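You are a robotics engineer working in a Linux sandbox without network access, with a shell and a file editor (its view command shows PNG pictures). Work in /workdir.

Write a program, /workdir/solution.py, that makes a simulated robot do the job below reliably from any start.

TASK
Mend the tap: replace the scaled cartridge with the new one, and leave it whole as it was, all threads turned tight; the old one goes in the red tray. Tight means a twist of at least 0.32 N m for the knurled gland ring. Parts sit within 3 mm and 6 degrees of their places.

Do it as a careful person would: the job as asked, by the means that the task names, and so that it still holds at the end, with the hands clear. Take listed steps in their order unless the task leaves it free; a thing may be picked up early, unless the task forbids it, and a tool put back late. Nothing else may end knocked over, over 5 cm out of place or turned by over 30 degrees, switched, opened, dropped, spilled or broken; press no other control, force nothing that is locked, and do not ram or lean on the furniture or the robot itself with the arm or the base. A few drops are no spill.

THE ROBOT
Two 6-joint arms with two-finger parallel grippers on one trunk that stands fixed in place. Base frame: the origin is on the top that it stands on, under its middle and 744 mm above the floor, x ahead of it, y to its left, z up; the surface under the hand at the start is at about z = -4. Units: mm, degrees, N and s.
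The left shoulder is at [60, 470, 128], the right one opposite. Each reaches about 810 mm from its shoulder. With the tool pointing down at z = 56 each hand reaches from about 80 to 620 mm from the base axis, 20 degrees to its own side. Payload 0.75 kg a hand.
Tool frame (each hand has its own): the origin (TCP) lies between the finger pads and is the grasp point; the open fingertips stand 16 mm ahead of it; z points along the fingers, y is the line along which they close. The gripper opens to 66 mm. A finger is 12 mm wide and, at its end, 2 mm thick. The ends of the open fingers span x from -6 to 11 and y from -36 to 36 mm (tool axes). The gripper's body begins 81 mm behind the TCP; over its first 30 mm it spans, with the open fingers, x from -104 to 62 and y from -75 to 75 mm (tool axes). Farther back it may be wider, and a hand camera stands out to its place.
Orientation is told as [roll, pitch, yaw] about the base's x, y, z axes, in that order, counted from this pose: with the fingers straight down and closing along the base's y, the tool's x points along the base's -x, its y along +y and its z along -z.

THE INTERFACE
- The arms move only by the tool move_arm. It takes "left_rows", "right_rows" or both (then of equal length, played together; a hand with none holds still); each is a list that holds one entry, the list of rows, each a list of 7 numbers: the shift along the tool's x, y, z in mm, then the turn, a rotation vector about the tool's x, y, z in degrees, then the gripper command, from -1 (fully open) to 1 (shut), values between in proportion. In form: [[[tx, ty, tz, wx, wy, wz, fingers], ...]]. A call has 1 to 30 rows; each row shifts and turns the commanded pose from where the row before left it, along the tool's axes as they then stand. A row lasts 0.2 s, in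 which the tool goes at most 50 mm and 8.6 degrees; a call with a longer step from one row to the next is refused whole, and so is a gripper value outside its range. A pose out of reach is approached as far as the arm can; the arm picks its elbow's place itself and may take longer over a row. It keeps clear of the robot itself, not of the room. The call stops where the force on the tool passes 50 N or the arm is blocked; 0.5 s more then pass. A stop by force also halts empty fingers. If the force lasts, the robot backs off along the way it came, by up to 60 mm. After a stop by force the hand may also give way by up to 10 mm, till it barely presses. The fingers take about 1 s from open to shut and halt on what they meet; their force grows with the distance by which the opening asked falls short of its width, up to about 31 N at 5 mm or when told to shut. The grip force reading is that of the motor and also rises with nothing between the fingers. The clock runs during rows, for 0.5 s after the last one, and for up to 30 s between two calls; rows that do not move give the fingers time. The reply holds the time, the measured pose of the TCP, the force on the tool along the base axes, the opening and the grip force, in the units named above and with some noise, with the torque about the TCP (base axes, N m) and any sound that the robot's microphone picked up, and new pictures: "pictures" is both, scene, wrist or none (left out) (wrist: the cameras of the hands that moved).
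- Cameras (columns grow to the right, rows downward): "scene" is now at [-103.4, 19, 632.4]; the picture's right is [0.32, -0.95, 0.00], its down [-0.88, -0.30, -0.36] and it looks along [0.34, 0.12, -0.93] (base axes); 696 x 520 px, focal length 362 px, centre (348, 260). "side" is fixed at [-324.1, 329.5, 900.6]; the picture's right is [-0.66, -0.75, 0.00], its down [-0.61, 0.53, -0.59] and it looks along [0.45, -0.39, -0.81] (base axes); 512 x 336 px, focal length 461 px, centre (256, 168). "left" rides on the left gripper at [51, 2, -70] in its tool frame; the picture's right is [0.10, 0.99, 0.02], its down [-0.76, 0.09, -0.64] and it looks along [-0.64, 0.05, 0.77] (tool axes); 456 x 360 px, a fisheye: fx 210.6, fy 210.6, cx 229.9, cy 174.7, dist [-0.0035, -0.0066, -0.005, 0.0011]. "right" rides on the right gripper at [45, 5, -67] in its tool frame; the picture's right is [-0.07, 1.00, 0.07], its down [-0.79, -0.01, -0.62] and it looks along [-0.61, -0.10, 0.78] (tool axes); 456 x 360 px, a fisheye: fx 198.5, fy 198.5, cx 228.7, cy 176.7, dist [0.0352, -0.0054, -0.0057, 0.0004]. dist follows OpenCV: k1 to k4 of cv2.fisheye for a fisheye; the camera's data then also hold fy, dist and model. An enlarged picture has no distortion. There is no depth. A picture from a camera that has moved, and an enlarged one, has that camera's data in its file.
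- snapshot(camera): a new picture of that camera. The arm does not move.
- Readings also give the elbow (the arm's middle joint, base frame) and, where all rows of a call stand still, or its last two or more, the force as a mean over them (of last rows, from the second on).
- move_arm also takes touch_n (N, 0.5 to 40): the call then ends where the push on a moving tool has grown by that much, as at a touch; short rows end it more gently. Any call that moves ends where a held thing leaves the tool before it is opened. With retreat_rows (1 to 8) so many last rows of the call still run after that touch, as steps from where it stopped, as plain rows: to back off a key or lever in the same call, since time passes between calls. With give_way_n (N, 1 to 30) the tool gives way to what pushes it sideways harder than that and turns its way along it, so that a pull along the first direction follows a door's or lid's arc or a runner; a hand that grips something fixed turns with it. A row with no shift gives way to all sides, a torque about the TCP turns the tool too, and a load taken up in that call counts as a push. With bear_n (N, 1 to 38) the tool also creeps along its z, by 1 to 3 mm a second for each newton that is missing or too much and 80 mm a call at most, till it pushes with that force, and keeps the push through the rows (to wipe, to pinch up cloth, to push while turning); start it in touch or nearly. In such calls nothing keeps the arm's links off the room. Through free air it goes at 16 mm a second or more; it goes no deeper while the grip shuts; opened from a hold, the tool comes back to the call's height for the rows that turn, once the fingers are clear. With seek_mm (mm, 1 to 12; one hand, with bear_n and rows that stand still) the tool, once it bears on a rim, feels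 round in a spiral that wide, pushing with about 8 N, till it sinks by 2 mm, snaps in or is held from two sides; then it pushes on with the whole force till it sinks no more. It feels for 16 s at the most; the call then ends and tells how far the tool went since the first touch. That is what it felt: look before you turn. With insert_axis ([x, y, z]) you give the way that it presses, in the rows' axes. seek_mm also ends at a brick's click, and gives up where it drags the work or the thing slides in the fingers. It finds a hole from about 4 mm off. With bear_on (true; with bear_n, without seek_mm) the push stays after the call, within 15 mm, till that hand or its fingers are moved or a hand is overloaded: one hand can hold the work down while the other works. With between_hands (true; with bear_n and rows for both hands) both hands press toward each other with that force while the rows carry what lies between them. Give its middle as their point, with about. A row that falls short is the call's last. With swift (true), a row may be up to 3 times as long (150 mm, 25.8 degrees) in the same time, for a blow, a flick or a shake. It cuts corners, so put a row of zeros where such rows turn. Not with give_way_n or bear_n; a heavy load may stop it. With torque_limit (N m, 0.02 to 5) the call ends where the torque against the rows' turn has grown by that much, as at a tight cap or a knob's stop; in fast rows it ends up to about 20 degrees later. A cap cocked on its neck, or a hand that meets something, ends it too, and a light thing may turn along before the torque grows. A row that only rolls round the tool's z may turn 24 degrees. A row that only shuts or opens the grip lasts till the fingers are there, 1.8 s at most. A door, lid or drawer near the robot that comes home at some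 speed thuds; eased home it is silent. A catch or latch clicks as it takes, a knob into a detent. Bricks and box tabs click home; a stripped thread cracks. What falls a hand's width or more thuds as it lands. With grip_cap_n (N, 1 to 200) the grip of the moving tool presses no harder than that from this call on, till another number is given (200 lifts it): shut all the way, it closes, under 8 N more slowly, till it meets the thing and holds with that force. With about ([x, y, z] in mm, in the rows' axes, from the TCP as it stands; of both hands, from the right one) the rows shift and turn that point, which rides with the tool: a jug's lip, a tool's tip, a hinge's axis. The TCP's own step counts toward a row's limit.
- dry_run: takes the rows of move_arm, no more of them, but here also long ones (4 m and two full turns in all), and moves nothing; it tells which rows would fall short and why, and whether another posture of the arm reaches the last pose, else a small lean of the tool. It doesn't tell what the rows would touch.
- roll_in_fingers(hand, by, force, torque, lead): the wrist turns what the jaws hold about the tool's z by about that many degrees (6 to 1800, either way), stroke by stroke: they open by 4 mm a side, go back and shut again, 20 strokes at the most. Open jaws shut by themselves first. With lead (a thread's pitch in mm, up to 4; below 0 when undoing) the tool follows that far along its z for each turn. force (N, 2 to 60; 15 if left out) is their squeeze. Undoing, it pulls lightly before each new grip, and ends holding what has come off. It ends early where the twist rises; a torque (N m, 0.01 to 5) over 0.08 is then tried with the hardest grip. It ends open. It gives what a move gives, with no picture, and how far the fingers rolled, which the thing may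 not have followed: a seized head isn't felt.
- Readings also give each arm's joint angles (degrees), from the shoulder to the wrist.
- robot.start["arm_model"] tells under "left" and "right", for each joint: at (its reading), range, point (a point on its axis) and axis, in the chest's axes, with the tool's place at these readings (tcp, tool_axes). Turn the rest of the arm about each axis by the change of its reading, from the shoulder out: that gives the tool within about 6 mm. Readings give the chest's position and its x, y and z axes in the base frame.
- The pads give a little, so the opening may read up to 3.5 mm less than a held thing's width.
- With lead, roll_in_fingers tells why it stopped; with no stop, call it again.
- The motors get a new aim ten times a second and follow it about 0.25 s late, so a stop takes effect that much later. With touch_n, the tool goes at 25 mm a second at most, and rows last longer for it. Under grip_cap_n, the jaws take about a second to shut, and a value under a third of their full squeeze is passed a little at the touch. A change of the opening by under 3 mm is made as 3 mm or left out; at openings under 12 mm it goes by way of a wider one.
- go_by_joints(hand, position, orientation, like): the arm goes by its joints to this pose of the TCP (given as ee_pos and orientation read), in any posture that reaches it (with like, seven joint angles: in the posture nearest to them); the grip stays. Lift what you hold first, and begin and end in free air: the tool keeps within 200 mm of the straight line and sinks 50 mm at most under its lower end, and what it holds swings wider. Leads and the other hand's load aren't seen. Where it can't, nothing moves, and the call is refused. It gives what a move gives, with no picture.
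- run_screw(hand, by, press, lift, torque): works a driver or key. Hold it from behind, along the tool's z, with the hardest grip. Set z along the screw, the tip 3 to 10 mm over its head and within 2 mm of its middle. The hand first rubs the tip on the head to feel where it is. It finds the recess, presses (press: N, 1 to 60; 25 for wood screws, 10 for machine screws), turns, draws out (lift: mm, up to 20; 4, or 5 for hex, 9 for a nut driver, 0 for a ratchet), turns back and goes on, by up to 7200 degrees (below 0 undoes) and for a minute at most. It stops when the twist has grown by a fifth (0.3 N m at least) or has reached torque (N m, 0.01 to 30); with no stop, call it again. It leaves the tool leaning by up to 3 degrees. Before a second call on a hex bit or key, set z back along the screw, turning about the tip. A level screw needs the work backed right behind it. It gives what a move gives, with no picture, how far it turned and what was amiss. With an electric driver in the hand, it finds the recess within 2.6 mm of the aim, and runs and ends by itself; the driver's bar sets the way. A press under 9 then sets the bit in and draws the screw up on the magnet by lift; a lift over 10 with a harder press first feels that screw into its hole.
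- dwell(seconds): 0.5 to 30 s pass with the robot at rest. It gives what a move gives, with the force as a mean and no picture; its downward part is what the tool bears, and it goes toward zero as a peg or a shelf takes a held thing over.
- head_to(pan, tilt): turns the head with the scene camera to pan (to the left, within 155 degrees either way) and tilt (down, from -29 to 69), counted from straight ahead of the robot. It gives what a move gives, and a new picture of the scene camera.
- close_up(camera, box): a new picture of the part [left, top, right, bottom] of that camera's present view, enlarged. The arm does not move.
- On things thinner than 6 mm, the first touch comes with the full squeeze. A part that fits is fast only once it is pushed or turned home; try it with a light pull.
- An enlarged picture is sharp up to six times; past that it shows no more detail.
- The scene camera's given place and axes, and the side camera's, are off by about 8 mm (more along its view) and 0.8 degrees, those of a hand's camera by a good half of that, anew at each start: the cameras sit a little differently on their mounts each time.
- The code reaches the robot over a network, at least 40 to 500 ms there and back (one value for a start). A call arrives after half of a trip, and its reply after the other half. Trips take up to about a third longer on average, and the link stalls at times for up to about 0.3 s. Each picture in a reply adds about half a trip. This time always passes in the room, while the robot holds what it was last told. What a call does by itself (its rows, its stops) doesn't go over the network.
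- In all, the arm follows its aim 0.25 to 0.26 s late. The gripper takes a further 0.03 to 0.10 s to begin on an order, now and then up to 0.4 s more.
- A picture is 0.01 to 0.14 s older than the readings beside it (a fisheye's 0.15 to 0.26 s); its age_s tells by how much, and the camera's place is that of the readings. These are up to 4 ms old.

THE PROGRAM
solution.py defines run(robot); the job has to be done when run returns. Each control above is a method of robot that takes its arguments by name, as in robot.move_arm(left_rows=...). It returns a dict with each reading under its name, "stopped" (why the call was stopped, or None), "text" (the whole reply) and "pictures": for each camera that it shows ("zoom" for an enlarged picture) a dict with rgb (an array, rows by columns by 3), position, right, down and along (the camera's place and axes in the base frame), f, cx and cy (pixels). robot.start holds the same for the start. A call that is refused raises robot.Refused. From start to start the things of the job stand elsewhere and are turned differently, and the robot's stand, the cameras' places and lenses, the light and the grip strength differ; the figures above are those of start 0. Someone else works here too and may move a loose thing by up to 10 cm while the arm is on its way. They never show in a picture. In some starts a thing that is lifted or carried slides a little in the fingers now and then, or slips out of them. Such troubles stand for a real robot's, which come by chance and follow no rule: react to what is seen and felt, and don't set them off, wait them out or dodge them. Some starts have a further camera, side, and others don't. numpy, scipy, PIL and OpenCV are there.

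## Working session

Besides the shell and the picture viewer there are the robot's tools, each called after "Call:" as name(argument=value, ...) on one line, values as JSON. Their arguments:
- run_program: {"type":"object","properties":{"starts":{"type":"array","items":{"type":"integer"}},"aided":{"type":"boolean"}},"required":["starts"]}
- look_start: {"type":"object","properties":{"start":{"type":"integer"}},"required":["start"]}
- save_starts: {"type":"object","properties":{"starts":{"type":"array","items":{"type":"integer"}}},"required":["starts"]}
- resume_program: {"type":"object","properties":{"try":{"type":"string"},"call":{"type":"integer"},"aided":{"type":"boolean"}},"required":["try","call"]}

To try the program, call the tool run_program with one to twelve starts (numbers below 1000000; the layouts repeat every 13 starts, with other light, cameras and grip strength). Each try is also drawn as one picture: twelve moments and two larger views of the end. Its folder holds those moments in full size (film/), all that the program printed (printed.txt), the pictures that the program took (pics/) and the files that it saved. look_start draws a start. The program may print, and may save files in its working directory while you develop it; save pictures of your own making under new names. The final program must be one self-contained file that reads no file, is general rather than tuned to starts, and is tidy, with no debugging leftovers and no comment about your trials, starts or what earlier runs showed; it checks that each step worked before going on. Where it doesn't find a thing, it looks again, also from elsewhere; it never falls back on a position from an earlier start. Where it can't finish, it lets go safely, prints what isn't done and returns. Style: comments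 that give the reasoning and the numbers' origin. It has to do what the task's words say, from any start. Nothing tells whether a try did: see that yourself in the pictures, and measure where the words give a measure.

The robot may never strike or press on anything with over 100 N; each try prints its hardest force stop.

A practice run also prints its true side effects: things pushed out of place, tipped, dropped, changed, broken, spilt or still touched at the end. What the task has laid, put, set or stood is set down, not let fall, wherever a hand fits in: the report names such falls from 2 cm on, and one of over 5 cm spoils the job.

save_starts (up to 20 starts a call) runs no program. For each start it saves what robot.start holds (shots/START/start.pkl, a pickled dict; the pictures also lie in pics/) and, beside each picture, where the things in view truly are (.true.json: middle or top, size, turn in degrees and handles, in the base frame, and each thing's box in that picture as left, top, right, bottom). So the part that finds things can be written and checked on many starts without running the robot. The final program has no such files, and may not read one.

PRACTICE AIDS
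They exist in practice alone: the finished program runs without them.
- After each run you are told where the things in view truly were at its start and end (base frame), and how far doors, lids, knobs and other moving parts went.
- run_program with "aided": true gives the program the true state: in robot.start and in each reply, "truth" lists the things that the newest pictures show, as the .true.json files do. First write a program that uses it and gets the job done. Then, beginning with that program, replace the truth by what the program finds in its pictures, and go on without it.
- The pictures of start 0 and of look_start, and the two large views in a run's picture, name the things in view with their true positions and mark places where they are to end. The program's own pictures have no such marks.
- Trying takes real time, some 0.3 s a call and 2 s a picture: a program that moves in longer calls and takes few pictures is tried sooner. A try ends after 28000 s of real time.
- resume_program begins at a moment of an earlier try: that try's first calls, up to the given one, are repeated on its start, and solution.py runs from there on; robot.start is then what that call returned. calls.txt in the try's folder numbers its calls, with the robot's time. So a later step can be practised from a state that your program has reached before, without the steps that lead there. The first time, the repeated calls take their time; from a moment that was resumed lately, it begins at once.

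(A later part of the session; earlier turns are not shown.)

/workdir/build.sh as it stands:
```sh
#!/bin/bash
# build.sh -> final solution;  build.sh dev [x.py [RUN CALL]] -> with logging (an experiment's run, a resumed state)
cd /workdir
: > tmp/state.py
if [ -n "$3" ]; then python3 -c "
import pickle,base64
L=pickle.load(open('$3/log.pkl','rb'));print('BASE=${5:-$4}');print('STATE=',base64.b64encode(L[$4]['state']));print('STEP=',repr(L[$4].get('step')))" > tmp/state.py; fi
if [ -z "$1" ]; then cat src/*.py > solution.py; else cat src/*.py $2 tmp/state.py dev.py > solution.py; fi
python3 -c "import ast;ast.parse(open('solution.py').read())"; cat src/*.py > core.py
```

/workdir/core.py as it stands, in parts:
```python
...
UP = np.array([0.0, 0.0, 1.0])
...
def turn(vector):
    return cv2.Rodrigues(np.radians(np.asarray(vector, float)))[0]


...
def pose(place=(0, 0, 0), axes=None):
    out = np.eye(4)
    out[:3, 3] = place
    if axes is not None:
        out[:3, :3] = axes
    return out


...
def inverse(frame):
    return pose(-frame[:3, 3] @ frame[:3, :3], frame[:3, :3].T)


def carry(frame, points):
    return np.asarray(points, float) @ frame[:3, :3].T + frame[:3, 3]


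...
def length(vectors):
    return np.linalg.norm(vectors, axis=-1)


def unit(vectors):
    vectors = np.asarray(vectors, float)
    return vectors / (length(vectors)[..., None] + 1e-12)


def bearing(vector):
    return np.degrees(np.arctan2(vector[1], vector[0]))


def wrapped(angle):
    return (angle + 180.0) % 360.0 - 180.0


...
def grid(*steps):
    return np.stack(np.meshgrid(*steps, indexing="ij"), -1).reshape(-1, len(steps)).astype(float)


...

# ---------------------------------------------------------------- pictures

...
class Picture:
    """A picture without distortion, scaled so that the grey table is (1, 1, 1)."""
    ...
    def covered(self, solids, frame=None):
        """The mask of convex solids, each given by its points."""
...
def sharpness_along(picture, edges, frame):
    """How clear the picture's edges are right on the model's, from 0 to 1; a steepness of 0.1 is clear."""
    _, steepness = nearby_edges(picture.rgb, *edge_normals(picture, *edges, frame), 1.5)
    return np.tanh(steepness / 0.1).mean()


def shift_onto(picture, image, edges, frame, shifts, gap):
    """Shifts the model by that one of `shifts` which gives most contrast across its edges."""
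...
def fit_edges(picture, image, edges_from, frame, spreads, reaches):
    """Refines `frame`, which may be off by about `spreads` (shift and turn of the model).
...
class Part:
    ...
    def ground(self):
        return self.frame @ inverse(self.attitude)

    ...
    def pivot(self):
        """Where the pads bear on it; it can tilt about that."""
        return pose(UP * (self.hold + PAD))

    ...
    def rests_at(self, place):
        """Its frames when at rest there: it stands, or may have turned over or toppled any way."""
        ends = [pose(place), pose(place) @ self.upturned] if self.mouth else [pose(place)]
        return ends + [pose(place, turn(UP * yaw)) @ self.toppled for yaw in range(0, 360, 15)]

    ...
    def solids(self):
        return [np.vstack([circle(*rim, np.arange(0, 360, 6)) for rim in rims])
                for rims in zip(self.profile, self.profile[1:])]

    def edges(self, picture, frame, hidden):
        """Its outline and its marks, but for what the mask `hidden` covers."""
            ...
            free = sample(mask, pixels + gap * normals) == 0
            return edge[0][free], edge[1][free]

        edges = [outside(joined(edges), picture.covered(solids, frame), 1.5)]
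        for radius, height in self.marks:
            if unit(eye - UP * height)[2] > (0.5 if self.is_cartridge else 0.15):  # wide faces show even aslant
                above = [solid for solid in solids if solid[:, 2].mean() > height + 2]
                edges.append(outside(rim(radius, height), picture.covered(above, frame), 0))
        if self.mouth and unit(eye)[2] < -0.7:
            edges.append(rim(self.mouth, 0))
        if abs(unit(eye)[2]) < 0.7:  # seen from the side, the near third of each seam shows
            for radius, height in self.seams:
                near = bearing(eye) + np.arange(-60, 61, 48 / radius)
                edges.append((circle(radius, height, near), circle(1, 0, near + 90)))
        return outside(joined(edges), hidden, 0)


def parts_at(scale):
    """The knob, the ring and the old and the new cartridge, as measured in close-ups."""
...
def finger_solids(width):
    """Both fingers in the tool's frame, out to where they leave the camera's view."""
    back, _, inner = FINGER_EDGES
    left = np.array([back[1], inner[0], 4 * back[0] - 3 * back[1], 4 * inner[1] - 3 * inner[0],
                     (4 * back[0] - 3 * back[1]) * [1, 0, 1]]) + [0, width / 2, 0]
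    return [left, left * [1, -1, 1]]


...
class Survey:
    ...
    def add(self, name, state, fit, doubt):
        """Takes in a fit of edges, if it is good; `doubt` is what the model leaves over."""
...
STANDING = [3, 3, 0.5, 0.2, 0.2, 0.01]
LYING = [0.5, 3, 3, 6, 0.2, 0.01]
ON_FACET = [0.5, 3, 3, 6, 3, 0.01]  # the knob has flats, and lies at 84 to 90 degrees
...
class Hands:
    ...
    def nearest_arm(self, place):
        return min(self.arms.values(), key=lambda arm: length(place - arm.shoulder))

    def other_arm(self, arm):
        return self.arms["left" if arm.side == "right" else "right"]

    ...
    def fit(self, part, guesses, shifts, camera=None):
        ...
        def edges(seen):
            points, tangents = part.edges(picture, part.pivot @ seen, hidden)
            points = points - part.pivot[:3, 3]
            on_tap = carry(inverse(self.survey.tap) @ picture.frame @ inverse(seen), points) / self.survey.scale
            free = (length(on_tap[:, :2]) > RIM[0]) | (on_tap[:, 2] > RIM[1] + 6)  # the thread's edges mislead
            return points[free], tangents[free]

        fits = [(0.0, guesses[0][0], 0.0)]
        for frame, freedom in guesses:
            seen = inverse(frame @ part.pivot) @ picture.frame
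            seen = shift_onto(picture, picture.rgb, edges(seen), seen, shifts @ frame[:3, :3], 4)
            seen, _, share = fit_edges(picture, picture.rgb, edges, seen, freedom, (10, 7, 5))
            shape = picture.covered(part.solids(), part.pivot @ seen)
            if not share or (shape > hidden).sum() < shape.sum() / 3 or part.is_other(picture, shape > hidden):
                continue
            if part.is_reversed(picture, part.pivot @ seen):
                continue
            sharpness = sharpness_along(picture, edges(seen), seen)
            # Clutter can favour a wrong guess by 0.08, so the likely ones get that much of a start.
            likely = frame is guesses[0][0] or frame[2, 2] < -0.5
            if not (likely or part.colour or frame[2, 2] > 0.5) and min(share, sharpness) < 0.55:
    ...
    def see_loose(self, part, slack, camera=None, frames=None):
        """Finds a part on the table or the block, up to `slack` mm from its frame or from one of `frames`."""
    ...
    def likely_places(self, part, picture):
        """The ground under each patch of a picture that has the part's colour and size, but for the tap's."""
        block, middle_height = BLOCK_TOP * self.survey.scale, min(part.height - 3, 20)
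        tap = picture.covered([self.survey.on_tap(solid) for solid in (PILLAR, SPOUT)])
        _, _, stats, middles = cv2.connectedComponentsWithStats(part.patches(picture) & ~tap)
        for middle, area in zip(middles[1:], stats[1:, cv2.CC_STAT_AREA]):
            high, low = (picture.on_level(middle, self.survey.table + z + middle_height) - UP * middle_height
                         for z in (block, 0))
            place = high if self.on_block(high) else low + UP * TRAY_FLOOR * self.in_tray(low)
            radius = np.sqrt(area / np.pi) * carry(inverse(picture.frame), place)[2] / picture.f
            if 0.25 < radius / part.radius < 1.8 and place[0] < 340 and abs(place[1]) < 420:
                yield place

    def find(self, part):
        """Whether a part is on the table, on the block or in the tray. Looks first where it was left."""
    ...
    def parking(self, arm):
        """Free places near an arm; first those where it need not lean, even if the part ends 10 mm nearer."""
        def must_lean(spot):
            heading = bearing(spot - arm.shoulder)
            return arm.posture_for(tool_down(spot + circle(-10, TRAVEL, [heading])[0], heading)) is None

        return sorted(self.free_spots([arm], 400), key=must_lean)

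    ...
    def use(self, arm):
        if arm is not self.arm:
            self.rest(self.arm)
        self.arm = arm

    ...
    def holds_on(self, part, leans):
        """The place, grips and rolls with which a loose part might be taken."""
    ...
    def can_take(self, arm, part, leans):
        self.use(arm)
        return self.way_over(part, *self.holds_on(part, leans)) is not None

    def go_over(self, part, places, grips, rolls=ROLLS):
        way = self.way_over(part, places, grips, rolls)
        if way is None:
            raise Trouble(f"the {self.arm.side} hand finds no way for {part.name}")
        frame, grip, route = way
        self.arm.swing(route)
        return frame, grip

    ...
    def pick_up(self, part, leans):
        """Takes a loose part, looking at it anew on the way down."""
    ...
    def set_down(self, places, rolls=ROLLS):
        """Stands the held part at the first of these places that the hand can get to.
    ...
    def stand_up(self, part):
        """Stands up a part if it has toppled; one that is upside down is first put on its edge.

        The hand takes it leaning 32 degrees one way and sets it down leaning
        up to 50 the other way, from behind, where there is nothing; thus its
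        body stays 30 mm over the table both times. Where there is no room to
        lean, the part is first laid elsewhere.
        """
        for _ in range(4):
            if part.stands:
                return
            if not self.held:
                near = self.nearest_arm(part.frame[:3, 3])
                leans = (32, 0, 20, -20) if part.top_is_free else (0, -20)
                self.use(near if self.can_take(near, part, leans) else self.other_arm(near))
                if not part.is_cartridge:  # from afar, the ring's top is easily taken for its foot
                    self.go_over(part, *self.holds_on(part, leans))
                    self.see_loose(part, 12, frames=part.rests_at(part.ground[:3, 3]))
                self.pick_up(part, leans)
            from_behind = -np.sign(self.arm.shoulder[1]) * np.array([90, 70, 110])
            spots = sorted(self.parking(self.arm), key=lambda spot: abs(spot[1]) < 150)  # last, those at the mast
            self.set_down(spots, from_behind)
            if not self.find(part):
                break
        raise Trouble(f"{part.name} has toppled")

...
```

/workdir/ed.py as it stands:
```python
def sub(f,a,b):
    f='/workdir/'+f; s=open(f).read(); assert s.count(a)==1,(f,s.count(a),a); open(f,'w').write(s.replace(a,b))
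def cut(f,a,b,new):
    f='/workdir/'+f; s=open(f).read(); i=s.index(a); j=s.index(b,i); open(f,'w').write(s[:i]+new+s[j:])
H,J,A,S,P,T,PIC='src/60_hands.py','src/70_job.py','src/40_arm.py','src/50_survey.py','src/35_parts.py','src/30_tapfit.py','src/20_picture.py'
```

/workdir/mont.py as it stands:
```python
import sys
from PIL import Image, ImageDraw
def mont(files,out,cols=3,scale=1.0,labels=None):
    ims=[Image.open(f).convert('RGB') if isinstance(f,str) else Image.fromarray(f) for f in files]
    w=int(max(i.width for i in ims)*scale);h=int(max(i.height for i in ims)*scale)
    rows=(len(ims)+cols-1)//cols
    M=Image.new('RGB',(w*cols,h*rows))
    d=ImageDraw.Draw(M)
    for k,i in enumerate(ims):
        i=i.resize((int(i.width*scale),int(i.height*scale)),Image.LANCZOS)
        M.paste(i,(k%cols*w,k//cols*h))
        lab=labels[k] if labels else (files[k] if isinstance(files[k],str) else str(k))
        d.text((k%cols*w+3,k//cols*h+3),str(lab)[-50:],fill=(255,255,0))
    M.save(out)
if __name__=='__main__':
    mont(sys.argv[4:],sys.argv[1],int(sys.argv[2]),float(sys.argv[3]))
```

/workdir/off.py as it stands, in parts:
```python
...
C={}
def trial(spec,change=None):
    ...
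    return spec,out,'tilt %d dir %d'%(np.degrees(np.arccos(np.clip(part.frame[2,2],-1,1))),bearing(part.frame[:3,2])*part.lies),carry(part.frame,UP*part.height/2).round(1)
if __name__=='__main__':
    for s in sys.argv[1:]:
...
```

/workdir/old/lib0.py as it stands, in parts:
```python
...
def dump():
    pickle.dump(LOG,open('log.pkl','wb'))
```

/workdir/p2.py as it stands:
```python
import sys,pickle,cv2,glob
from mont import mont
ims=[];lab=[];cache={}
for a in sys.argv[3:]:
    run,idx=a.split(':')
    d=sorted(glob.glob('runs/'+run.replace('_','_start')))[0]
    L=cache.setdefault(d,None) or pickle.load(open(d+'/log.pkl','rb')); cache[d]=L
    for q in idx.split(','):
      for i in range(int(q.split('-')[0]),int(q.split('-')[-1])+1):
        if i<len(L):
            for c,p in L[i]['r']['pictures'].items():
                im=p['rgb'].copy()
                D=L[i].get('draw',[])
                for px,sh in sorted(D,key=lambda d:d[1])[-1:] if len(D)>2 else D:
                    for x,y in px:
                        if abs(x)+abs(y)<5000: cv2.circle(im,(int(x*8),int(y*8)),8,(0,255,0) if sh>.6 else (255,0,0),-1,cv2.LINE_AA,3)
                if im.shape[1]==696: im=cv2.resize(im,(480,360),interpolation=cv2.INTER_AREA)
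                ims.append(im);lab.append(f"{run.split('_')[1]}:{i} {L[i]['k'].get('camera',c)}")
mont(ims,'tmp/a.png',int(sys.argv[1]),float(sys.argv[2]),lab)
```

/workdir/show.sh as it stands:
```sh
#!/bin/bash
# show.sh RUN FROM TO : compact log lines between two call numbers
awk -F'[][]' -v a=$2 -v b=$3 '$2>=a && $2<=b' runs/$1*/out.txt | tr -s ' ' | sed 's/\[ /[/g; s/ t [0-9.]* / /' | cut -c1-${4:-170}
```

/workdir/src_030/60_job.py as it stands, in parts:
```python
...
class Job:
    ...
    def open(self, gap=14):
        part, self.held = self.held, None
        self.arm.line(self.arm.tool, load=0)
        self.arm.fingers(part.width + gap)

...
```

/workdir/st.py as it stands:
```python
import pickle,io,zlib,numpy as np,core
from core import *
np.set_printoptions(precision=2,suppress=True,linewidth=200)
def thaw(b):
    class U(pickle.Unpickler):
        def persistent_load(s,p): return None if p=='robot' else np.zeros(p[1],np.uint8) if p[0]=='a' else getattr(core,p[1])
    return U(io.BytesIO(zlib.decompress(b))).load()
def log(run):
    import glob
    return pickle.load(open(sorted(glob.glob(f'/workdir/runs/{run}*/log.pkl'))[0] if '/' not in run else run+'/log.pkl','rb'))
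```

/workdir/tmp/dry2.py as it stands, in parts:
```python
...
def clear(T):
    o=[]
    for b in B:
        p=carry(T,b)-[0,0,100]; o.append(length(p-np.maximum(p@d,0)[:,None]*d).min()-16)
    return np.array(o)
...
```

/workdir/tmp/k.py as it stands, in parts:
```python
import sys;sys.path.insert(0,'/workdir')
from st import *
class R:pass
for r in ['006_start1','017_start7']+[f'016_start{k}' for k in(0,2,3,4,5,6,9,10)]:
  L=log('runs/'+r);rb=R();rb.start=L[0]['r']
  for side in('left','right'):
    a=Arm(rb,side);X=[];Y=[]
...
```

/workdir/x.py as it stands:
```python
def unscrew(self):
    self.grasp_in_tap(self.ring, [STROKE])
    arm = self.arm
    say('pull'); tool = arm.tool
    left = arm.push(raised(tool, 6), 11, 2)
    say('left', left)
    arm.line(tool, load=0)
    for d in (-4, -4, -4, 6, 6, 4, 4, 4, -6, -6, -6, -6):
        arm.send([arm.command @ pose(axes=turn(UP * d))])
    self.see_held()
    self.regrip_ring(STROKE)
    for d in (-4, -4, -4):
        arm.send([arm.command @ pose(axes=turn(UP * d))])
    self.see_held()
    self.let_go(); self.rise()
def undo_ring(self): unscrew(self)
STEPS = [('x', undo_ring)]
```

```bash
cd /workdir && ./show.sh 087_start3007 440 530 150 | grep "SEE\|TROUB\|heard" | awk '$6>0.3 || /heard/' | cut -d' ' -f1,3,6- | head -22;  ./show.sh 087_start3012 380 535 150 | grep "SEE\|TROUB\|heard" | awk '$6>0.3 || /heard/' | cut -d' ' -f1,3,6- | tail -22; python3 p2.py 4 0.55 087_3003:523,532,536 087_3014:504,505,509 087_3010:392,396,414 087_3007:525,526,527
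```

```text
[444] loose 0.97 moved [0.59 0.03 2.52] [-0.03 -0.03] centre [-4. -156.5 -6.5] tilt 180.0
[446] loose 0.94 moved [0.28 0.3 2.49] [-0.03 -0.03] centre [-3.9 -156.9 -6.4] tilt 180.0
[449] loose 0.95 moved [0.21 -0.02 2.34] [-0.06 -0.08] centre [-3.7 -157. -6.3] tilt 179.9
[452] held 0.92 moved [-0.06 -0.06 2.26] [-0. -0.] centre [-4.1 -156.4 0.9] tilt 179.6 ([-2.0, -154.0, 6.0], 179)
[463] held 0.92 moved [0.08 0.06 -0.23] [-0. 0.] centre [134.2 -282.8 32. ] tilt 98.2 ([136.0, -280.0, 35.0], 98)
[520] the has toppled ['f', 'screw_ring', 'bring', 'stand_up']
[380] held 0.61 moved [-10.75 0.05 -1.49] [0. -0.] centre [96.8 127.4 168.6] tilt 0.5 ([92.0, 129.0, 167.0], 3)
[382] held 0.72 moved [0.07 0.03 -0.8 ] [-0. -0.] centre [96.8 116. 136.6] tilt 0.7 ([92.0, 118.0, 135.0], 3)
[418] loose 0.5 moved [-1.95 1.91 -2.77] [-0.09 0.11] centre [-49.9 117.9 5. ] tilt 0.1 ([-55.0, 120.0, 3.0], 0)
[423] loose 0.61 moved [-0.29 -0. -5.01] [0.06 0.01] centre [-49.7 118. 2.8] tilt 0.1 ([-55.0, 120.0, 3.0], 0)
[425] loose 0.55 moved [-0.16 0.59 -4.67] [0.08 0.02] centre [-49.4 117.5 3.1] tilt 0.1 ([-55.0, 120.0, 3.0], 0)
[429] loose 0.53 moved [0.04 0.17 -4.68] [0.09 0.07] centre [-49.4 117.3 3.1] tilt 0.1 ([-55.0, 120.0, 3.0], 0)
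[432] held 0.61 moved [-0.26 0.29 -4.84] [0. 0.] centre [-48.4 118.7 10.9] tilt 1.0 ([-54.0, 121.0, 11.0], 1)
[458] loose 0.82 moved [-0.95 -6.15 5.39] [2.32 -0.04] centre [-53.5 123.6 22.7] tilt 90.0 ([-58.0, 126.0, 18.0], 90)
[462] loose 0.78 moved [-0.57 -0.64 0.13] [2.09 -0.3 ] centre [-53.4 124.6 22.4] tilt 89.7 ([-58.0, 126.0, 18.0], 90)
[467] loose 0.79 moved [0.62 1.47 -1.23] [0.47 -0.57] centre [-52.6 122.9 21.2] tilt 89.4 ([-58.0, 126.0, 18.0], 90)
[469] loose 0.62 moved [2.04 0.47 0.28] [0.23 -0.3 ] centre [-53. 122.5 19.8] tilt 89.7 ([-58.0, 126.0, 18.0], 90)
[480] loose 0.58 moved [-0.85 -7.07 0.76] [3.5 -0.12] centre [-51.8 130. 22.6] tilt 89.9 ([-59.0, 125.0, 17.0], 90)
[485] loose 0.87 moved [-0.42 5.47 0.19] [3.52 -0.14] centre [-53.3 125.2 22.2] tilt 89.9 ([-59.0, 125.0, 17.0], 90)
[490] loose 0.83 moved [0.17 1.15 -0.7 ] [0. -0.02] centre [-53. 123.9 21.6] tilt 90.0 ([-59.0, 125.0, 17.0], 90)
[492] loose 0.78 moved [2.01 0.23 -0.6 ] [-0.17 -0.08] centre [-52.5 123.5 19.8] tilt 89.9 ([-59.0, 125.0, 17.0], 90)
[496] loose 0.68 moved [2.62 0.17 -0.11] [-0.06 -0.17] centre [-52.4 123.3 19.2] tilt 89.8 ([-59.0, 125.0, 17.0], 90)
[499] held 0.63 moved [4.27 -0.14 0.01] [-0. -0.] centre [-52.9 126.3 23.3] tilt 89.9 ([-59.0, 128.0, 23.0], 90)
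[511] held 0.4 moved [1.89 -0. 1.71] [-0. 0.] centre [259.2 204.6 37.2] tilt 28.0 ([252.0, 207.0, 32.0], 34)
[526] loose 0.79 moved [1.26 6.5 0.02] [-0.02 -0.01] centre [259.3 210.5 7.4] tilt 0.0 ([255.0, 214.0, 3.0], 0)
[532] loose 0.83 moved [-0.46 -2.17 1.33] [-0.01 -0.13] centre [261.4 209.9 8.7] tilt 0.1 ([255.0, 214.0, 3.0], 0)
[534] the is not where it was ['f', 'screw_ring', 'bring', 'fetch']
```

View /workdir/tmp/a.png

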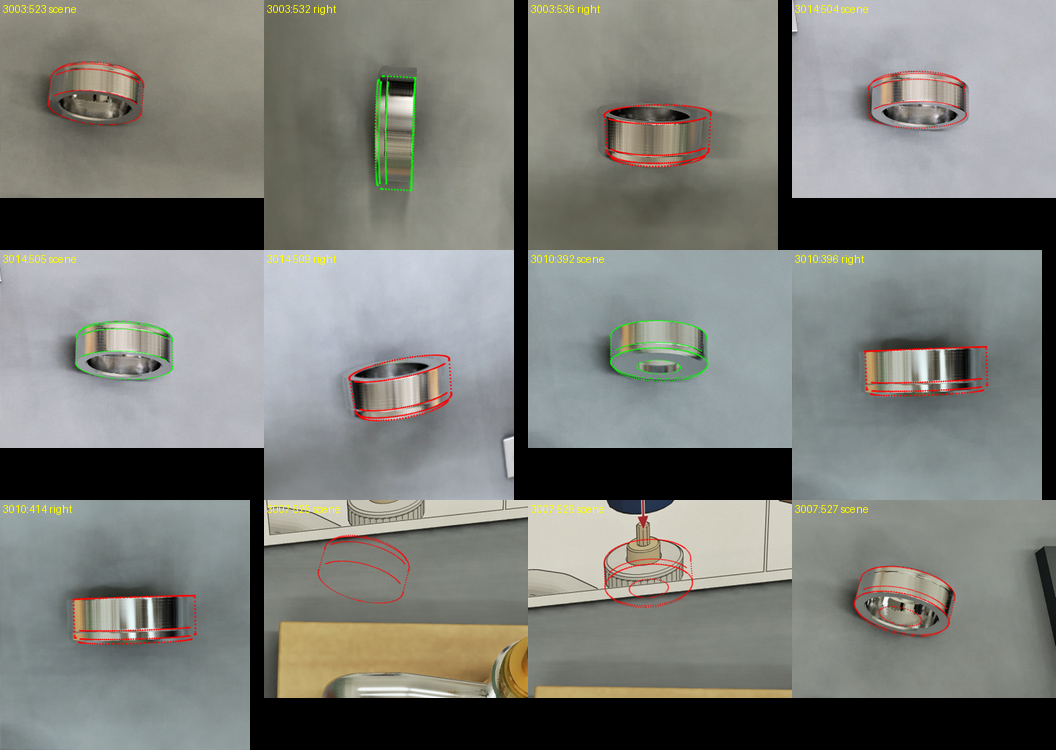

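```bash
cd /workdir && ./build.sh && cat > edge0.py <<'E'
import glob,pickle,numpy as np
from core import *
out=[];seen=set()
for d in sorted(glob.glob('runs/08[2-7]*/log.pkl')):
    L=pickle.load(open(d,'rb'));t=None
    for i,e in enumerate(L):
        t=([q for q in e['r'].get('truth') or [] if 'ring' in q['name']] or [t])[0]
        if 'see' in e and 'ring' in e['see'][0] and t and e['see'][4]==STANDING:
            now=[q for q in e['r'].get('truth') or [] if 'ring' in q['name']]
            c=carry(e['see'][1],UP*8);dist=length((c-t['centre'])[:2])
            kind='pos' if now and dist<20 and 70<t['tilt']<110 else 'neg' if dist>70 and not now and e['see'][3]<.45 else None
            key=(d[-12:],e['k']['camera'],*(e['frame'][:3,3]//20),*(c[:2]//12))
            if kind and key not in seen:
                seen.add(key);out.append((kind,d[5:-8].replace('start','')+':%d'%i,{k:v for k,v in e.items() if k not in('draw','state')},t))
pickle.dump(out,open('tmp/edge.pkl','wb'));print(sum(o[0]=='pos' for o in out),len(out))
E
python3 edge0.py; cat > edge1.py <<'E'
import pickle,sys,numpy as np,core
from core import *
from multiprocessing import Pool
cv2.setNumThreads(1)
D=pickle.load(open('tmp/edge.pkl','rb'))
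def one(k):
    kind,name,e,t=D[k];pic=Picture(e['r']['pictures']['zoom'],e['frame'],e.get('cast',1.));part=parts_at(e['scale'])[1]
    sd=e['see'][5];hid=cv2.dilate(pic.covered([carry(e['tools'][sd],s) for s in finger_solids(e['widths'][sd])]),np.ones((13,13),np.uint8))*(e['k']['camera']!='scene')
    c=carry(e['see'][1],UP*8);c[2]=e['tap'][2,3];st=np.linspace(-15,15,31);sh=grid(st,st,[0]);G=[]
    for f in part.rests_at(c)[2:]:
        ed=lambda s:(lambda p,t:(p-part.pivot[:3,3],t))(*part.edges(pic,part.pivot@s,hid));s=inverse(f@part.pivot)@pic.frame
        s=shift_onto(pic,pic.rgb,ed(s),s,sh@f[:3,:3],4);s,_,share=fit_edges(pic,pic.rgb,ed,s,LYING,(10,7,5))
        if share:
            F=pic.frame@inverse(part.pivot@s);m=pic.covered(part.solids(),part.pivot@s)>hid
            G.append((sharpness_along(pic,ed(s),s),share,bearing(F[:3,2]),unit(s[:3,3])[2],*(carry(F,UP*8)-t['centre'])[:2],np.median(pic.saturation[m]) if m.any() else 1))
    G.sort(reverse=True)
    if not G: return kind,name,np.zeros(8)
    return kind,name,np.r_[G[0],next((g[0] for g in G if abs(wrapped(g[2]-G[0][2]))>90),0)]
if __name__=='__main__':
    np.set_printoptions(precision=2,suppress=True,linewidth=200)
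    O=Pool(4).map(one,range(len(D)));pickle.dump(O,open('tmp/edge1.pkl','wb'))
    for kind in ('pos','neg'):
        o=sorted([x for x in O if x[0]==kind],key=lambda x:x[2][:2].min()*(1 if kind=='pos' else -1))
        print(kind,len(o),np.percentile([x[2][:2].min() for x in o],[5,25,50,75,95]))
        for x in o[:10]: print('  ',*x[1:])
E
nproc; time OMP_NUM_THREADS=1 python3 edge1.py
```

```text
140 140
2
pos 140 [0.32 0.53 0.67 0.74 0.84]
   086_3011:415 [0. 0. 0. 0. 0. 0. 0. 0.]
   087_3007:519 [0. 0. 0. 0. 0. 0. 0. 0.]
   086_3011:421 [  0.39   0.18 -62.48  -0.65 -14.8  -15.93   0.06   0.34]
   087_3010:426 [  0.5    0.27 162.5   -0.04   7.13  -0.15   0.1    0.47]
   086_3005:435 [   0.53    0.3  -167.37   -0.05    1.44   -0.09    0.06    0.47]
   087_3012:473 [  0.65   0.31 134.36  -0.59   8.35  -3.47   0.09   0.63]
   087_3007:479 [  0.62   0.32 -13.78  -0.39   2.08   3.26   0.09   0.56]
   086_3014:441 [   0.59    0.32 -179.39   -0.23    1.58    0.99    0.06    0.51]
   087_3005:430 [   0.61    0.34 -178.16   -0.06    0.4     1.89    0.1     0.51]
   087_3007:509 [  0.58   0.35 -35.06  -0.5  -14.12  -7.34   0.03   0.55]Traceback (most recent call last):
  File "/workdir/edge1.py", line 24, in <module>
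    print(kind,len(o),np.percentile([x[2][:2].min() for x in o],[5,25,50,75,95]))
                      ~~~~~~~~~~~~~^^^^^^^^^^^^^^^^^^^^^^^^^^^^^^^^^^^^^^^^^^^^^
    return _quantile_unchecked(
        a, q, axis, out, overwrite_input, method, keepdims, weights)
    return _ureduce(a,
                    func=_quantile_ureduce_func,
    ...<5 lines>...
                    overwrite_input=overwrite_input,
                    method=method)
    r = func(a, **kwargs)
    result = _quantile(arr,
                       quantiles=q,
    ...<2 lines>...
                       out=out,
                       weights=wgt)
    slices_having_nans = np.isnan(arr[-1, ...])
                                  ~~~^^^^^^^^^
IndexError: index -1 is out of bounds for axis 0 with size 0

real	1m18.247s
user	2m22.779s
sys	0m11.138s
```

```bash
cd /workdir && sed -i 's/dist>70 and not now and/dist>70 and/' edge0.py && python3 edge0.py && sed -i 's/for x in o\[:10\]/for x in o[:7]/' edge1.py && time OMP_NUM_THREADS=1 python3 edge1.py | tail -8; sed -i 's/if self.mouth and unit(eye)\[2\] < -0.7:/if self.mouth and unit(eye)[2] < -0.15:/' core.py;  OMP_NUM_THREADS=1 python3 edge1.py; python3 p2.py 4 0.5 087_3010:426 086_3005:435 087_3012:473 087_3007:479,509,519 086_3014:441 087_3005:430
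```

```text
139 307
neg 168 [0.   0.15 0.21 0.27 0.38]
   087_3007:500 [   0.76    0.8  -150.97   -0.29 -282.35  115.26    0.22    0.63]
   087_3007:560 [   0.84    0.67  -50.93    0.39 -292.02  110.23    0.18    0.55]
   087_3011:370 [  0.6    0.45 -89.61  -0.01  23.96 146.26   0.15   0.49]
   087_3012:212 [   0.73    0.42  -70.95    0.06  233.21 -243.6     0.04    0.63]
   086_3011:405 [   0.62    0.4    36.27    0.19 -115.29   -8.38    0.39    0.6 ]
   087_3012:205 [   0.68    0.38  -29.77    0.56 -108.55  -42.3     0.28    0.62]
   086_3011:388 [  0.49   0.38  89.38  -0.01 100.69 143.48   0.04   0.46]
pos 139 [0.33 0.54 0.66 0.72 0.84]
   086_3011:415 [0. 0. 0. 0. 0. 0. 0. 0.]
   087_3007:519 [0. 0. 0. 0. 0. 0. 0. 0.]
   086_3011:421 [  0.34   0.18  -6.26  -0.05  -2.28 -19.1    0.07   0.34]
   086_3014:441 [  0.56   0.24 178.69  -0.24   2.11   0.99   0.06   0.51]
   087_3010:426 [  0.5    0.27 162.5   -0.04   7.13  -0.15   0.1    0.47]
   087_3007:509 [ 0.55  0.27  1.44 -0.01 -7.45 -7.55  0.42  0.53]
   086_3005:435 [   0.53    0.3  -167.37   -0.05    1.44   -0.09    0.06    0.47]
neg 168 [0.   0.14 0.19 0.25 0.38]
   087_3007:560 [   0.84    0.67  -50.93    0.39 -292.02  110.23    0.18    0.54]
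   087_3011:370 [  0.6    0.45 -89.61  -0.01  23.96 146.26   0.15   0.49]
   087_3012:212 [   0.73    0.42  -70.95    0.06  233.21 -243.6     0.04    0.58]
   087_3007:500 [   0.63    0.4    29.16    0.3  -279.78  112.19    0.03    0.54]
   086_3011:405 [   0.62    0.4    36.27    0.19 -115.29   -8.38    0.39    0.6 ]
   087_3012:205 [   0.68    0.38  -29.77    0.56 -108.55  -42.3     0.28    0.58]
   086_3011:388 [  0.49   0.38  89.38  -0.01 100.69 143.48   0.04   0.46]
real	2m39.059s
user	4m49.410s
sys	0m20.942s
```

View /workdir/tmp/a.png

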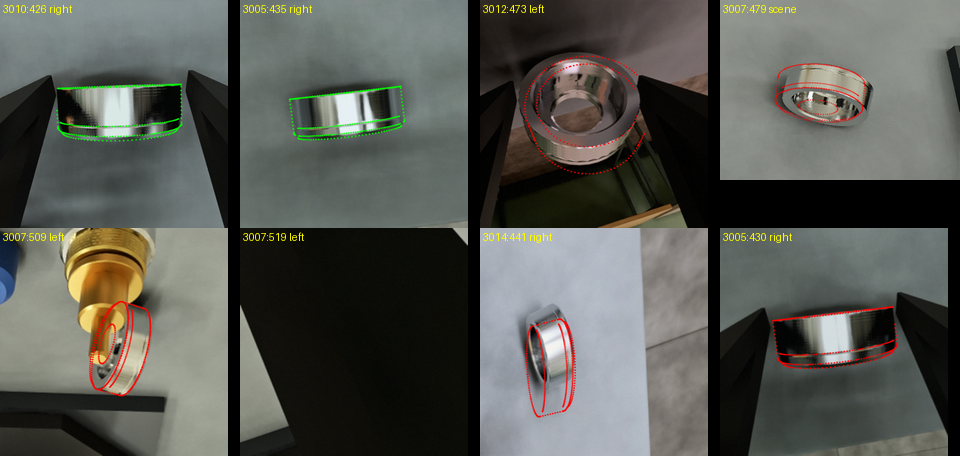

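```bash
cd /workdir && cp edge1.py edge2.py && python3 - <<'E'
s=open('/workdir/edge1.py').read()
s=s.replace("D=pickle.load(open('tmp/edge.pkl','rb'))","D=pickle.load(open('tmp/edge.pkl','rb'));O0=pickle.load(open('tmp/edge1.pkl','rb'));D=[d for d,o in zip(D,O0) if (o[2][:2].min()<.62 if d[0]=='pos' else o[2][:2].min()>.27)]").replace(";pickle.dump(O,open('tmp/edge1.pkl','wb'))","").replace("print(kind,len(o),","print(kind,len(o),sum(x[2][:2].min()>.55 for x in o),sum(x[2][:2].min()>.5 for x in o),").replace('o[:7]','o[:4*(kind=="neg")]')
open('/workdir/edge2.py','w').write(s)
open('/workdir/edge3.py','w').write(s.replace("for f in part.rests_at(c)[2:]:","for f in [pose(c,turn(UP*y))@part.toppled for y in range(0,360,8)]:"))
open('/workdir/edge4.py','w').write(s.replace("        s=shift_onto(","        for _ in range(2): s=shift_onto(").replace("sh@f[:3,:3]","sh@(pic.frame@inverse(s))[:3,:3]"))
E
for k in 2 3 4; do OMP_NUM_THREADS=1 python3 edge$k.py; done; python3 p2.py 4 0.5 087_3007:500,560 087_3011:370 087_3012:212
```

```text
pos 53 16 29 [0.22 0.45 0.51 0.56 0.6 ]
neg 35 1 1 [0.28 0.3  0.33 0.38 0.43]
   087_3007:560 [   0.84    0.67  -50.93    0.39 -292.02  110.23    0.18    0.54]
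   087_3011:370 [  0.6    0.45 -89.61  -0.01  23.96 146.26   0.15   0.49]
   087_3012:212 [   0.73    0.42  -70.95    0.06  233.21 -243.6     0.04    0.58]
   087_3007:500 [   0.63    0.4    29.16    0.3  -279.78  112.19    0.03    0.54]
pos 53 42 45 [0.22 0.57 0.62 0.7  0.76]
neg 35 2 3 [0.24 0.27 0.34 0.4  0.58]
   087_3007:500 [   0.81    0.78  110.08   -0.25 -287.32  104.75    0.21    0.68]
   086_3011:405 [   0.78    0.7   110.29   -0.25 -120.94  -19.27    0.39    0.59]
   086_3011:426 [   0.72    0.53   71.16    0.3  -132.64  303.45    0.3     0.59]
   087_3011:370 [  0.61   0.43 -89.59  -0.01  18.08 146.22   0.14   0.53]multiprocessing.pool.RemoteTraceback: 
"""
Traceback (most recent call last):
  File "/workdir/edge3.py", line 15, in one
    G.append((sharpness_along(pic,ed(s),s),share,bearing(F[:3,2]),unit(s[:3,3])[2],*(carry(F,UP*8)-t['centre'])[:2],np.median(pic.saturation[m]) if m.any() else 1))
              ~~~~~~~~~~~~~~~^^^^^^^^^^^^^
  File "/workdir/core.py", line 239, in sharpness_along
    _, steepness = nearby_edges(picture.rgb, *edge_normals(picture, *edges, frame), 1.5)
                   ~~~~~~~~~~~~^^^^^^^^^^^^^^^^^^^^^^^^^^^^^^^^^^^^^^^^^^^^^^^^^^^^^^^^^
  File "/workdir/core.py", line 228, in nearby_edges
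    slopes = 2 * ndimage.gaussian_filter1d(values, 1.5, axis=1, order=1)
                 ~~~~~~~~~~~~~~~~~~~~~~~~~^^^^^^^^^^^^^^^^^^^^^^^^^^^^^^
numpy.exceptions.AxisError: axis 1 is out of bounds for array of dimension 1
"""

The above exception was the direct cause of the following exception:

Traceback (most recent call last):
  File "/workdir/edge3.py", line 21, in <module>
    O=Pool(4).map(one,range(len(D)))
numpy.exceptions.AxisError: axis 1 is out of bounds for array of dimension 1
```

View /workdir/tmp/a.png

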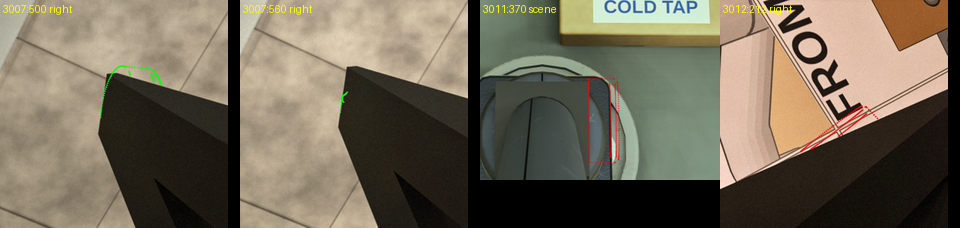

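```bash
cd /workdir && python3 - <<'E'
from ed import *
sub(P,'''if self.mouth and unit(eye)[2] < -0.7:''','''if self.mouth and unit(eye)[2] < -0.15:''')
sub(H,'''            seen = shift_onto(picture, picture.rgb, edges(seen), seen, shifts @ frame[:3, :3], 4)
            seen, _, share = fit_edges(picture, picture.rgb, edges, seen, freedom, (10, 7, 5))
''','''            for _ in range(2 if freedom in (LYING, ON_FACET) else 1):  # once turned, it needs shifting anew
                axes = (picture.frame @ inverse(seen))[:3, :3]
                seen = shift_onto(picture, picture.rgb, edges(seen), seen, shifts @ axes, 4)
                seen, _, share = fit_edges(picture, picture.rgb, edges, seen, freedom, (10, 7, 5))
''')
sub(H,'place[0] < 340','place[0] < 400')
E
cat > mv.py <<'E'
import pickle,sys,numpy as np
L=pickle.load(open('runs/'+sys.argv[1].replace('_','_start')+'/log.pkl','rb'));last={}
for i,e in enumerate(L):
    if 'heard' in e['r'].get('text','') or e['r'].get('stopped'):
        if int(sys.argv[2])<=i<=int(sys.argv[3]): print(i,e['r'].get('stopped'),[l for l in e['r']['text'].split('\n') if 'heard' in l])
    for t in e['r'].get('truth') or []:
        if 'centre' in t:
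            c=np.array(t['centre']);n=t['name']
            if n in last and abs(c-last[n]).max()>6 and int(sys.argv[2])<=i<=int(sys.argv[3]): print(i,n,c,t['tilt'])
            last[n]=c
E
python3 mv.py 087_3014 320 500; python3 mv.py 087_3011 560 790
```

```text
366 knurled gland ring [  16. -146.   13.] 0
368 knurled gland ring [  13. -144.  172.] 1
370 knurled gland ring [ 274. -389.  325.] 33
374 knurled gland ring [ -27. -198.  229.] 53
375 knurled gland ring [   9. -149.  174.] 80
376 knurled gland ring [  13. -149.   42.] 79
377 knurled gland ring [  12. -148.   26.] 79
383 knurled gland ring [ -20. -167.    6.] 180
406 knurled gland ring [ -19. -168.   17.] 180
408 knurled gland ring [ -21. -168.  172.] 179
410 knurled gland ring [ 280. -388.  319.] 160
414 stopped in row 11 (right hand): the held thing left the tool; the commanded pose is now the measured one ['heard: thud, thud, thud, thud']
414 knurled gland ring [  -2. -252.    6.] 180
414 blue tap knob [-1015.  -107.  -674.] 140
415 None ['heard: thud']
415 blue tap knob [-1571.   -20.  -720.] 85
416 blue tap knob [-1567.   -29.  -722.] 84
438 knurled gland ring [  -2. -251.   17.] 180
440 stopped in row 9 (right hand): the held thing left the tool; the commanded pose is now the measured one []
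440 knurled gland ring [ -10. -252.    6.] 180
466 knurled gland ring [  -9. -252.   15.] 179
468 knurled gland ring [ -11. -250.  171.] 180
470 knurled gland ring [ 278. -388.  321.] 147
474 knurled gland ring [  20. -250.  225.] 128
475 knurled gland ring [  87. -253.  178.] 98
477 knurled gland ring [  89. -254.   44.] 97
479 knurled gland ring [  89. -255.   28.] 97
565 blue tap knob [  54. -247.   15.] 179
567 blue tap knob [  55. -246.  169.] 179
569 blue tap knob [ 276. -397.  319.] 146
573 blue tap knob [ -16. -262.  228.] 130
574 blue tap knob [  56. -253.  172.] 96
576 blue tap knob [  56. -253.   36.] 96
578 blue tap knob [  56. -251.   21.] 96
611 blue tap knob [  51. -253.   22.] 90
613 blue tap knob [  51. -254.  174.] 90
615 blue tap knob [ 272. -389.  323.] 121
616 blue tap knob [ 275. -398.  323.] 121
620 blue tap knob [  21. -248.  219.] 140
621 blue tap knob [  53. -250.  176.] 155
623 blue tap knob [  55. -251.   34.] 155
625 blue tap knob [  55. -251.   18.] 155
653 blue tap knob [ 112. -252.    5.] 180
677 blue tap knob [ 112. -253.   15.] 180
679 blue tap knob [ 112. -253.  171.] 180
681 blue tap knob [ 275. -397.  319.] 148
685 blue tap knob [ -15. -260.  231.] 132
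686 blue tap knob [  57. -251.  172.] 98
688 blue tap knob [  57. -251.   37.] 98
690 blue tap knob [  57. -251.   21.] 98
726 blue tap knob [  49. -253.   23.] 84
728 blue tap knob [  49. -252.  174.] 84
730 blue tap knob [ 273. -392.  320.] 116
731 blue tap knob [ 276. -399.  320.] 116
735 blue tap knob [  24. -250.  213.] 132
736 blue tap knob [  57. -251.  172.] 146
738 blue tap knob [  58. -251.   32.] 146
740 blue tap knob [  57. -252.   16.] 146
747 blue tap knob [  47. -250.    5.] 180
770 blue tap knob [  47. -251.   15.] 180
772 blue tap knob [  47. -249.  170.] 179
774 blue tap knob [ 275. -398.  319.] 148
778 stopped in row 18 (right hand): the held thing left the tool; the commanded pose is now the measured one ['heard: thud, thud, thud']
778 blue tap knob [  76.  373. -715.] 62
779 blue tap knob [ 588.  565. -727.] 91
780 blue tap knob [ 606.  577. -728.] 84
```

```bash
cd /workdir && python3 - <<'E'
from ed import *
cut(H,'''            if not self.held:
                near = self.nearest_arm(part.frame''','''            if not self.find(part):''','''            leans = (32, 0, 20, -20) if part.top_is_free else (0, -20)
            if not self.held:
                near = self.nearest_arm(part.frame[:3, 3])
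                self.use(near if self.can_take(near, part, leans) else self.other_arm(near))
            spots = sorted(self.parking(self.arm), key=lambda spot: abs(spot[1]) < 150)  # last, those at the mast
            if not self.held:
                if part.mouth:  # from afar, its top is easily taken for its foot
                    self.go_over(part, *self.holds_on(part, leans))
                    self.see_loose(part, 12, frames=part.rests_at(part.ground[:3, 3]))
                self.pick_up(part, leans)
            self.set_down(spots, -np.sign(self.arm.shoulder[1]) * np.array([90, 70, 110]))
''')
E
./build.sh; python3 - <<'E'
import pickle,glob
from off import *
import core
_fe=core.fit_edges;G=[]
def fe(pic,im,edges,frame,*a):
    o=_fe(pic,im,edges,frame,*a)
    if o[2]: 
        F=pic.frame@inverse(o[0]);G.append((round(float(sharpness_along(pic,edges(o[0]),o[0])),2),round(float(o[2]),2),int(np.degrees(np.arccos(np.clip(F[2,2],-1,1)))),int(bearing(F[:3,2])),round(float(unit(o[0][:3,3])[2]),2)))
    return o
core.fit_edges=fe
for d in sorted(glob.glob('runs/087*/log.pkl')):
    L=pickle.load(open(d,'rb'));C[d[:-8]]=L
    for i,e in enumerate(L):
        t=[q for q in e['r'].get('truth') or [] if 'knob' in q['name']]
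        if 'see' in e and 'knob' in e['see'][0] and t and 70<t[0]['tilt']<110 and len(e.get('draw',[]))>2 and e['see'][4]==STANDING and length((carry(e['see'][2],UP*12)-t[0]['centre'])[:2])<20:
            G.clear();o=trial(d[5:-8].replace('start','')+':%d'%i);G.sort(reverse=True)
            print(o[0],e['k']['camera'],'then %d %.2f'%(bearing(e['see'][2][:3,2]),e['see'][3]),'now',*o[1:3],G[0],next((g for g in G if abs(wrapped(g[3]-G[0][3]))>90 and 45<g[2]<135),None))
    C.clear()
print(t)
E
```

```text
087_3004:919 scene then -174 0.62 now [0.68] tilt 87 dir -174 (0.72, 0.69, 88, -174, 0.2) (0.7, 0.57, 92, 5, -0.2)
087_3004:922 right then -173 0.84 now [0.77] tilt 87 dir -172 (0.76, 0.77, 91, -172, -0.2) None
087_3004:1005 scene then 5 0.70 now [0.76] tilt 87 dir 4 (0.78, 0.76, 85, 4, -0.09) (0.66, 0.63, 94, -174, 0.1)
087_3004:1010 right then 6 0.67 now [0.69] tilt 87 dir 6 (0.84, 0.69, 84, 6, 0.47) (0.69, 0.52, 91, -174, -0.37)
087_3005:588 scene then 165 0.61 now [0.66] tilt 87 dir 166 (0.8, 0.66, 79, 166, 0.53) (0.66, 0.45, 90, -11, -0.36)
087_3005:591 right then 168 0.82 now [0.82] tilt 87 dir 168 (0.77, 0.83, 85, 168, -0.12) None
087_3005:672 scene then -12 0.61 now [0.59] tilt 87 dir -12 (0.69, 0.6, 88, -11, -0.32) (0.63, 0.48, 87, 166, 0.4)
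087_3005:676 right then -10 0.75 now [0.74] tilt 87 dir -10 (0.86, 0.75, 84, -10, 0.51) (0.72, 0.52, 89, 170, -0.39)
087_3008:629 scene then 168 0.62 now [0.65] tilt 87 dir 168 (0.74, 0.65, 79, 168, 0.53) (0.64, 0.5, 99, -11, -0.51)
087_3008:632 right then 169 0.93 now [0.96] tilt 87 dir 169 (0.84, 0.94, 85, 169, -0.12) None
087_3008:715 scene then -11 0.82 now [0.7] tilt 87 dir -11 (0.71, 0.7, 92, -11, -0.39) (0.59, 0.49, 85, 167, 0.44)
087_3008:719 right then -10 0.87 now [0.68] tilt 87 dir -10 (0.76, 0.69, 91, -10, -0.23) (0.62, 0.49, 89, 169, 0.24)
087_3009:697 scene then 176 0.59 now [0.66] tilt 87 dir 177 (0.82, 0.66, 86, 177, 0.32) (0.71, 0.55, 89, -1, -0.24)
087_3009:700 right then 178 0.83 now [0.76] tilt 87 dir 177 (0.78, 0.73, 91, 178, -0.18) None
087_3009:784 scene then -3 0.78 now [0.57] tilt 87 dir -2 (0.76, 0.57, 92, -2, -0.28) (0.62, 0.41, 82, 174, 0.39)
087_3009:789 right then -2 0.61 now [0.66] tilt 87 dir -1 (0.84, 0.63, 89, -1, 0.39) (0.75, 0.62, 88, 178, -0.32)
087_3010:593 scene then 173 0.63 now [0.68] tilt 87 dir 173 (0.8, 0.71, 79, 174, 0.47) (0.66, 0.37, 92, -2, -0.33)
087_3010:596 right then 175 0.87 now [0.87] tilt 87 dir 175 (0.77, 0.87, 85, 175, -0.14) None
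087_3010:679 scene then -6 0.66 now [0.62] tilt 87 dir -6 (0.75, 0.63, 92, -6, -0.34) (0.63, 0.41, 86, 172, 0.37)
087_3010:683 right then -5 0.60 now [0.57] tilt 87 dir -4 (0.83, 0.57, 89, -4, 0.45) (0.66, 0.52, 86, 175, -0.35)
087_3011:508 scene then 178 0.66 now [0.68] tilt 87 dir 179 (0.8, 0.71, 86, 179, 0.31) (0.73, 0.59, 89, 0, -0.23)
087_3011:511 right then 179 0.78 now [0.71] tilt 87 dir 179 (0.74, 0.71, 91, 179, -0.18) (0.58, 0.53, 83, 0, 0.29)
087_3011:593 scene then 0 0.74 now [0.66] tilt 87 dir 0 (0.75, 0.66, 92, 0, -0.26) (0.59, 0.49, 83, 178, 0.35)
087_3011:598 right then -179 0.84 now [0.81] tilt 87 dir -178 (0.69, 0.81, 84, -178, -0.26) None
087_3011:707 scene then -1 0.57 now [0.58] tilt 87 dir 0 (0.71, 0.58, 87, 0, -0.18) (0.59, 0.49, 88, 176, 0.28)
087_3011:712 right then 178 0.63 now [0.79] tilt 87 dir 0 (0.63, 0.79, 82, 0, 0.49) (0.61, 0.67, 90, -177, -0.35)
087_3015:637 scene then 179 0.65 now [0.64] tilt 87 dir 179 (0.82, 0.65, 80, 179, 0.38) (0.71, 0.38, 99, 0, -0.36)
087_3015:640 right then -179 0.79 now [0.87] tilt 87 dir -179 (0.75, 0.87, 86, -179, -0.13) None
087_3015:722 scene then -1 0.77 now [0.64] tilt 87 dir 0 (0.76, 0.64, 93, 0, -0.26) (0.61, 0.41, 85, 178, 0.29)
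087_3015:726 right then -179 0.52 now [0.51] tilt 87 dir -179 (0.63, 0.51, 84, -179, 0.13) (0.61, 0.52, 81, 0, 0.14)
087_3015:813 scene then -2 0.69 now [0.7] tilt 87 dir -1 (0.85, 0.7, 86, -1, -0.15) (0.63, 0.45, 90, 177, 0.22)
087_3015:817 right then 0 0.75 now [0.71] tilt 87 dir 0 (0.82, 0.71, 81, 0, 0.14) (0.72, 0.67, 83, 178, 0.16)
[{'name': 'blue tap knob', 'centre': [128.0, -122.0, 132.0], 'size': [41.0, 41.0, 26.0], 'yaw': -81.0, 'tilt': 0, 'foot_top_z': [119.0, 145.0]}]
```

```bash
cd /workdir && python3 - <<'E'
from ed import *
sub(H,'''                    self.go_over(part, *self.holds_on(part, leans))
                    self.see_loose''','''                    self.go_over(part, *self.holds_on(part, sorted(leans, key=abs)))
                    self.see_loose''')
E
./build.sh dev x22.py
```

```text
(no output)
```

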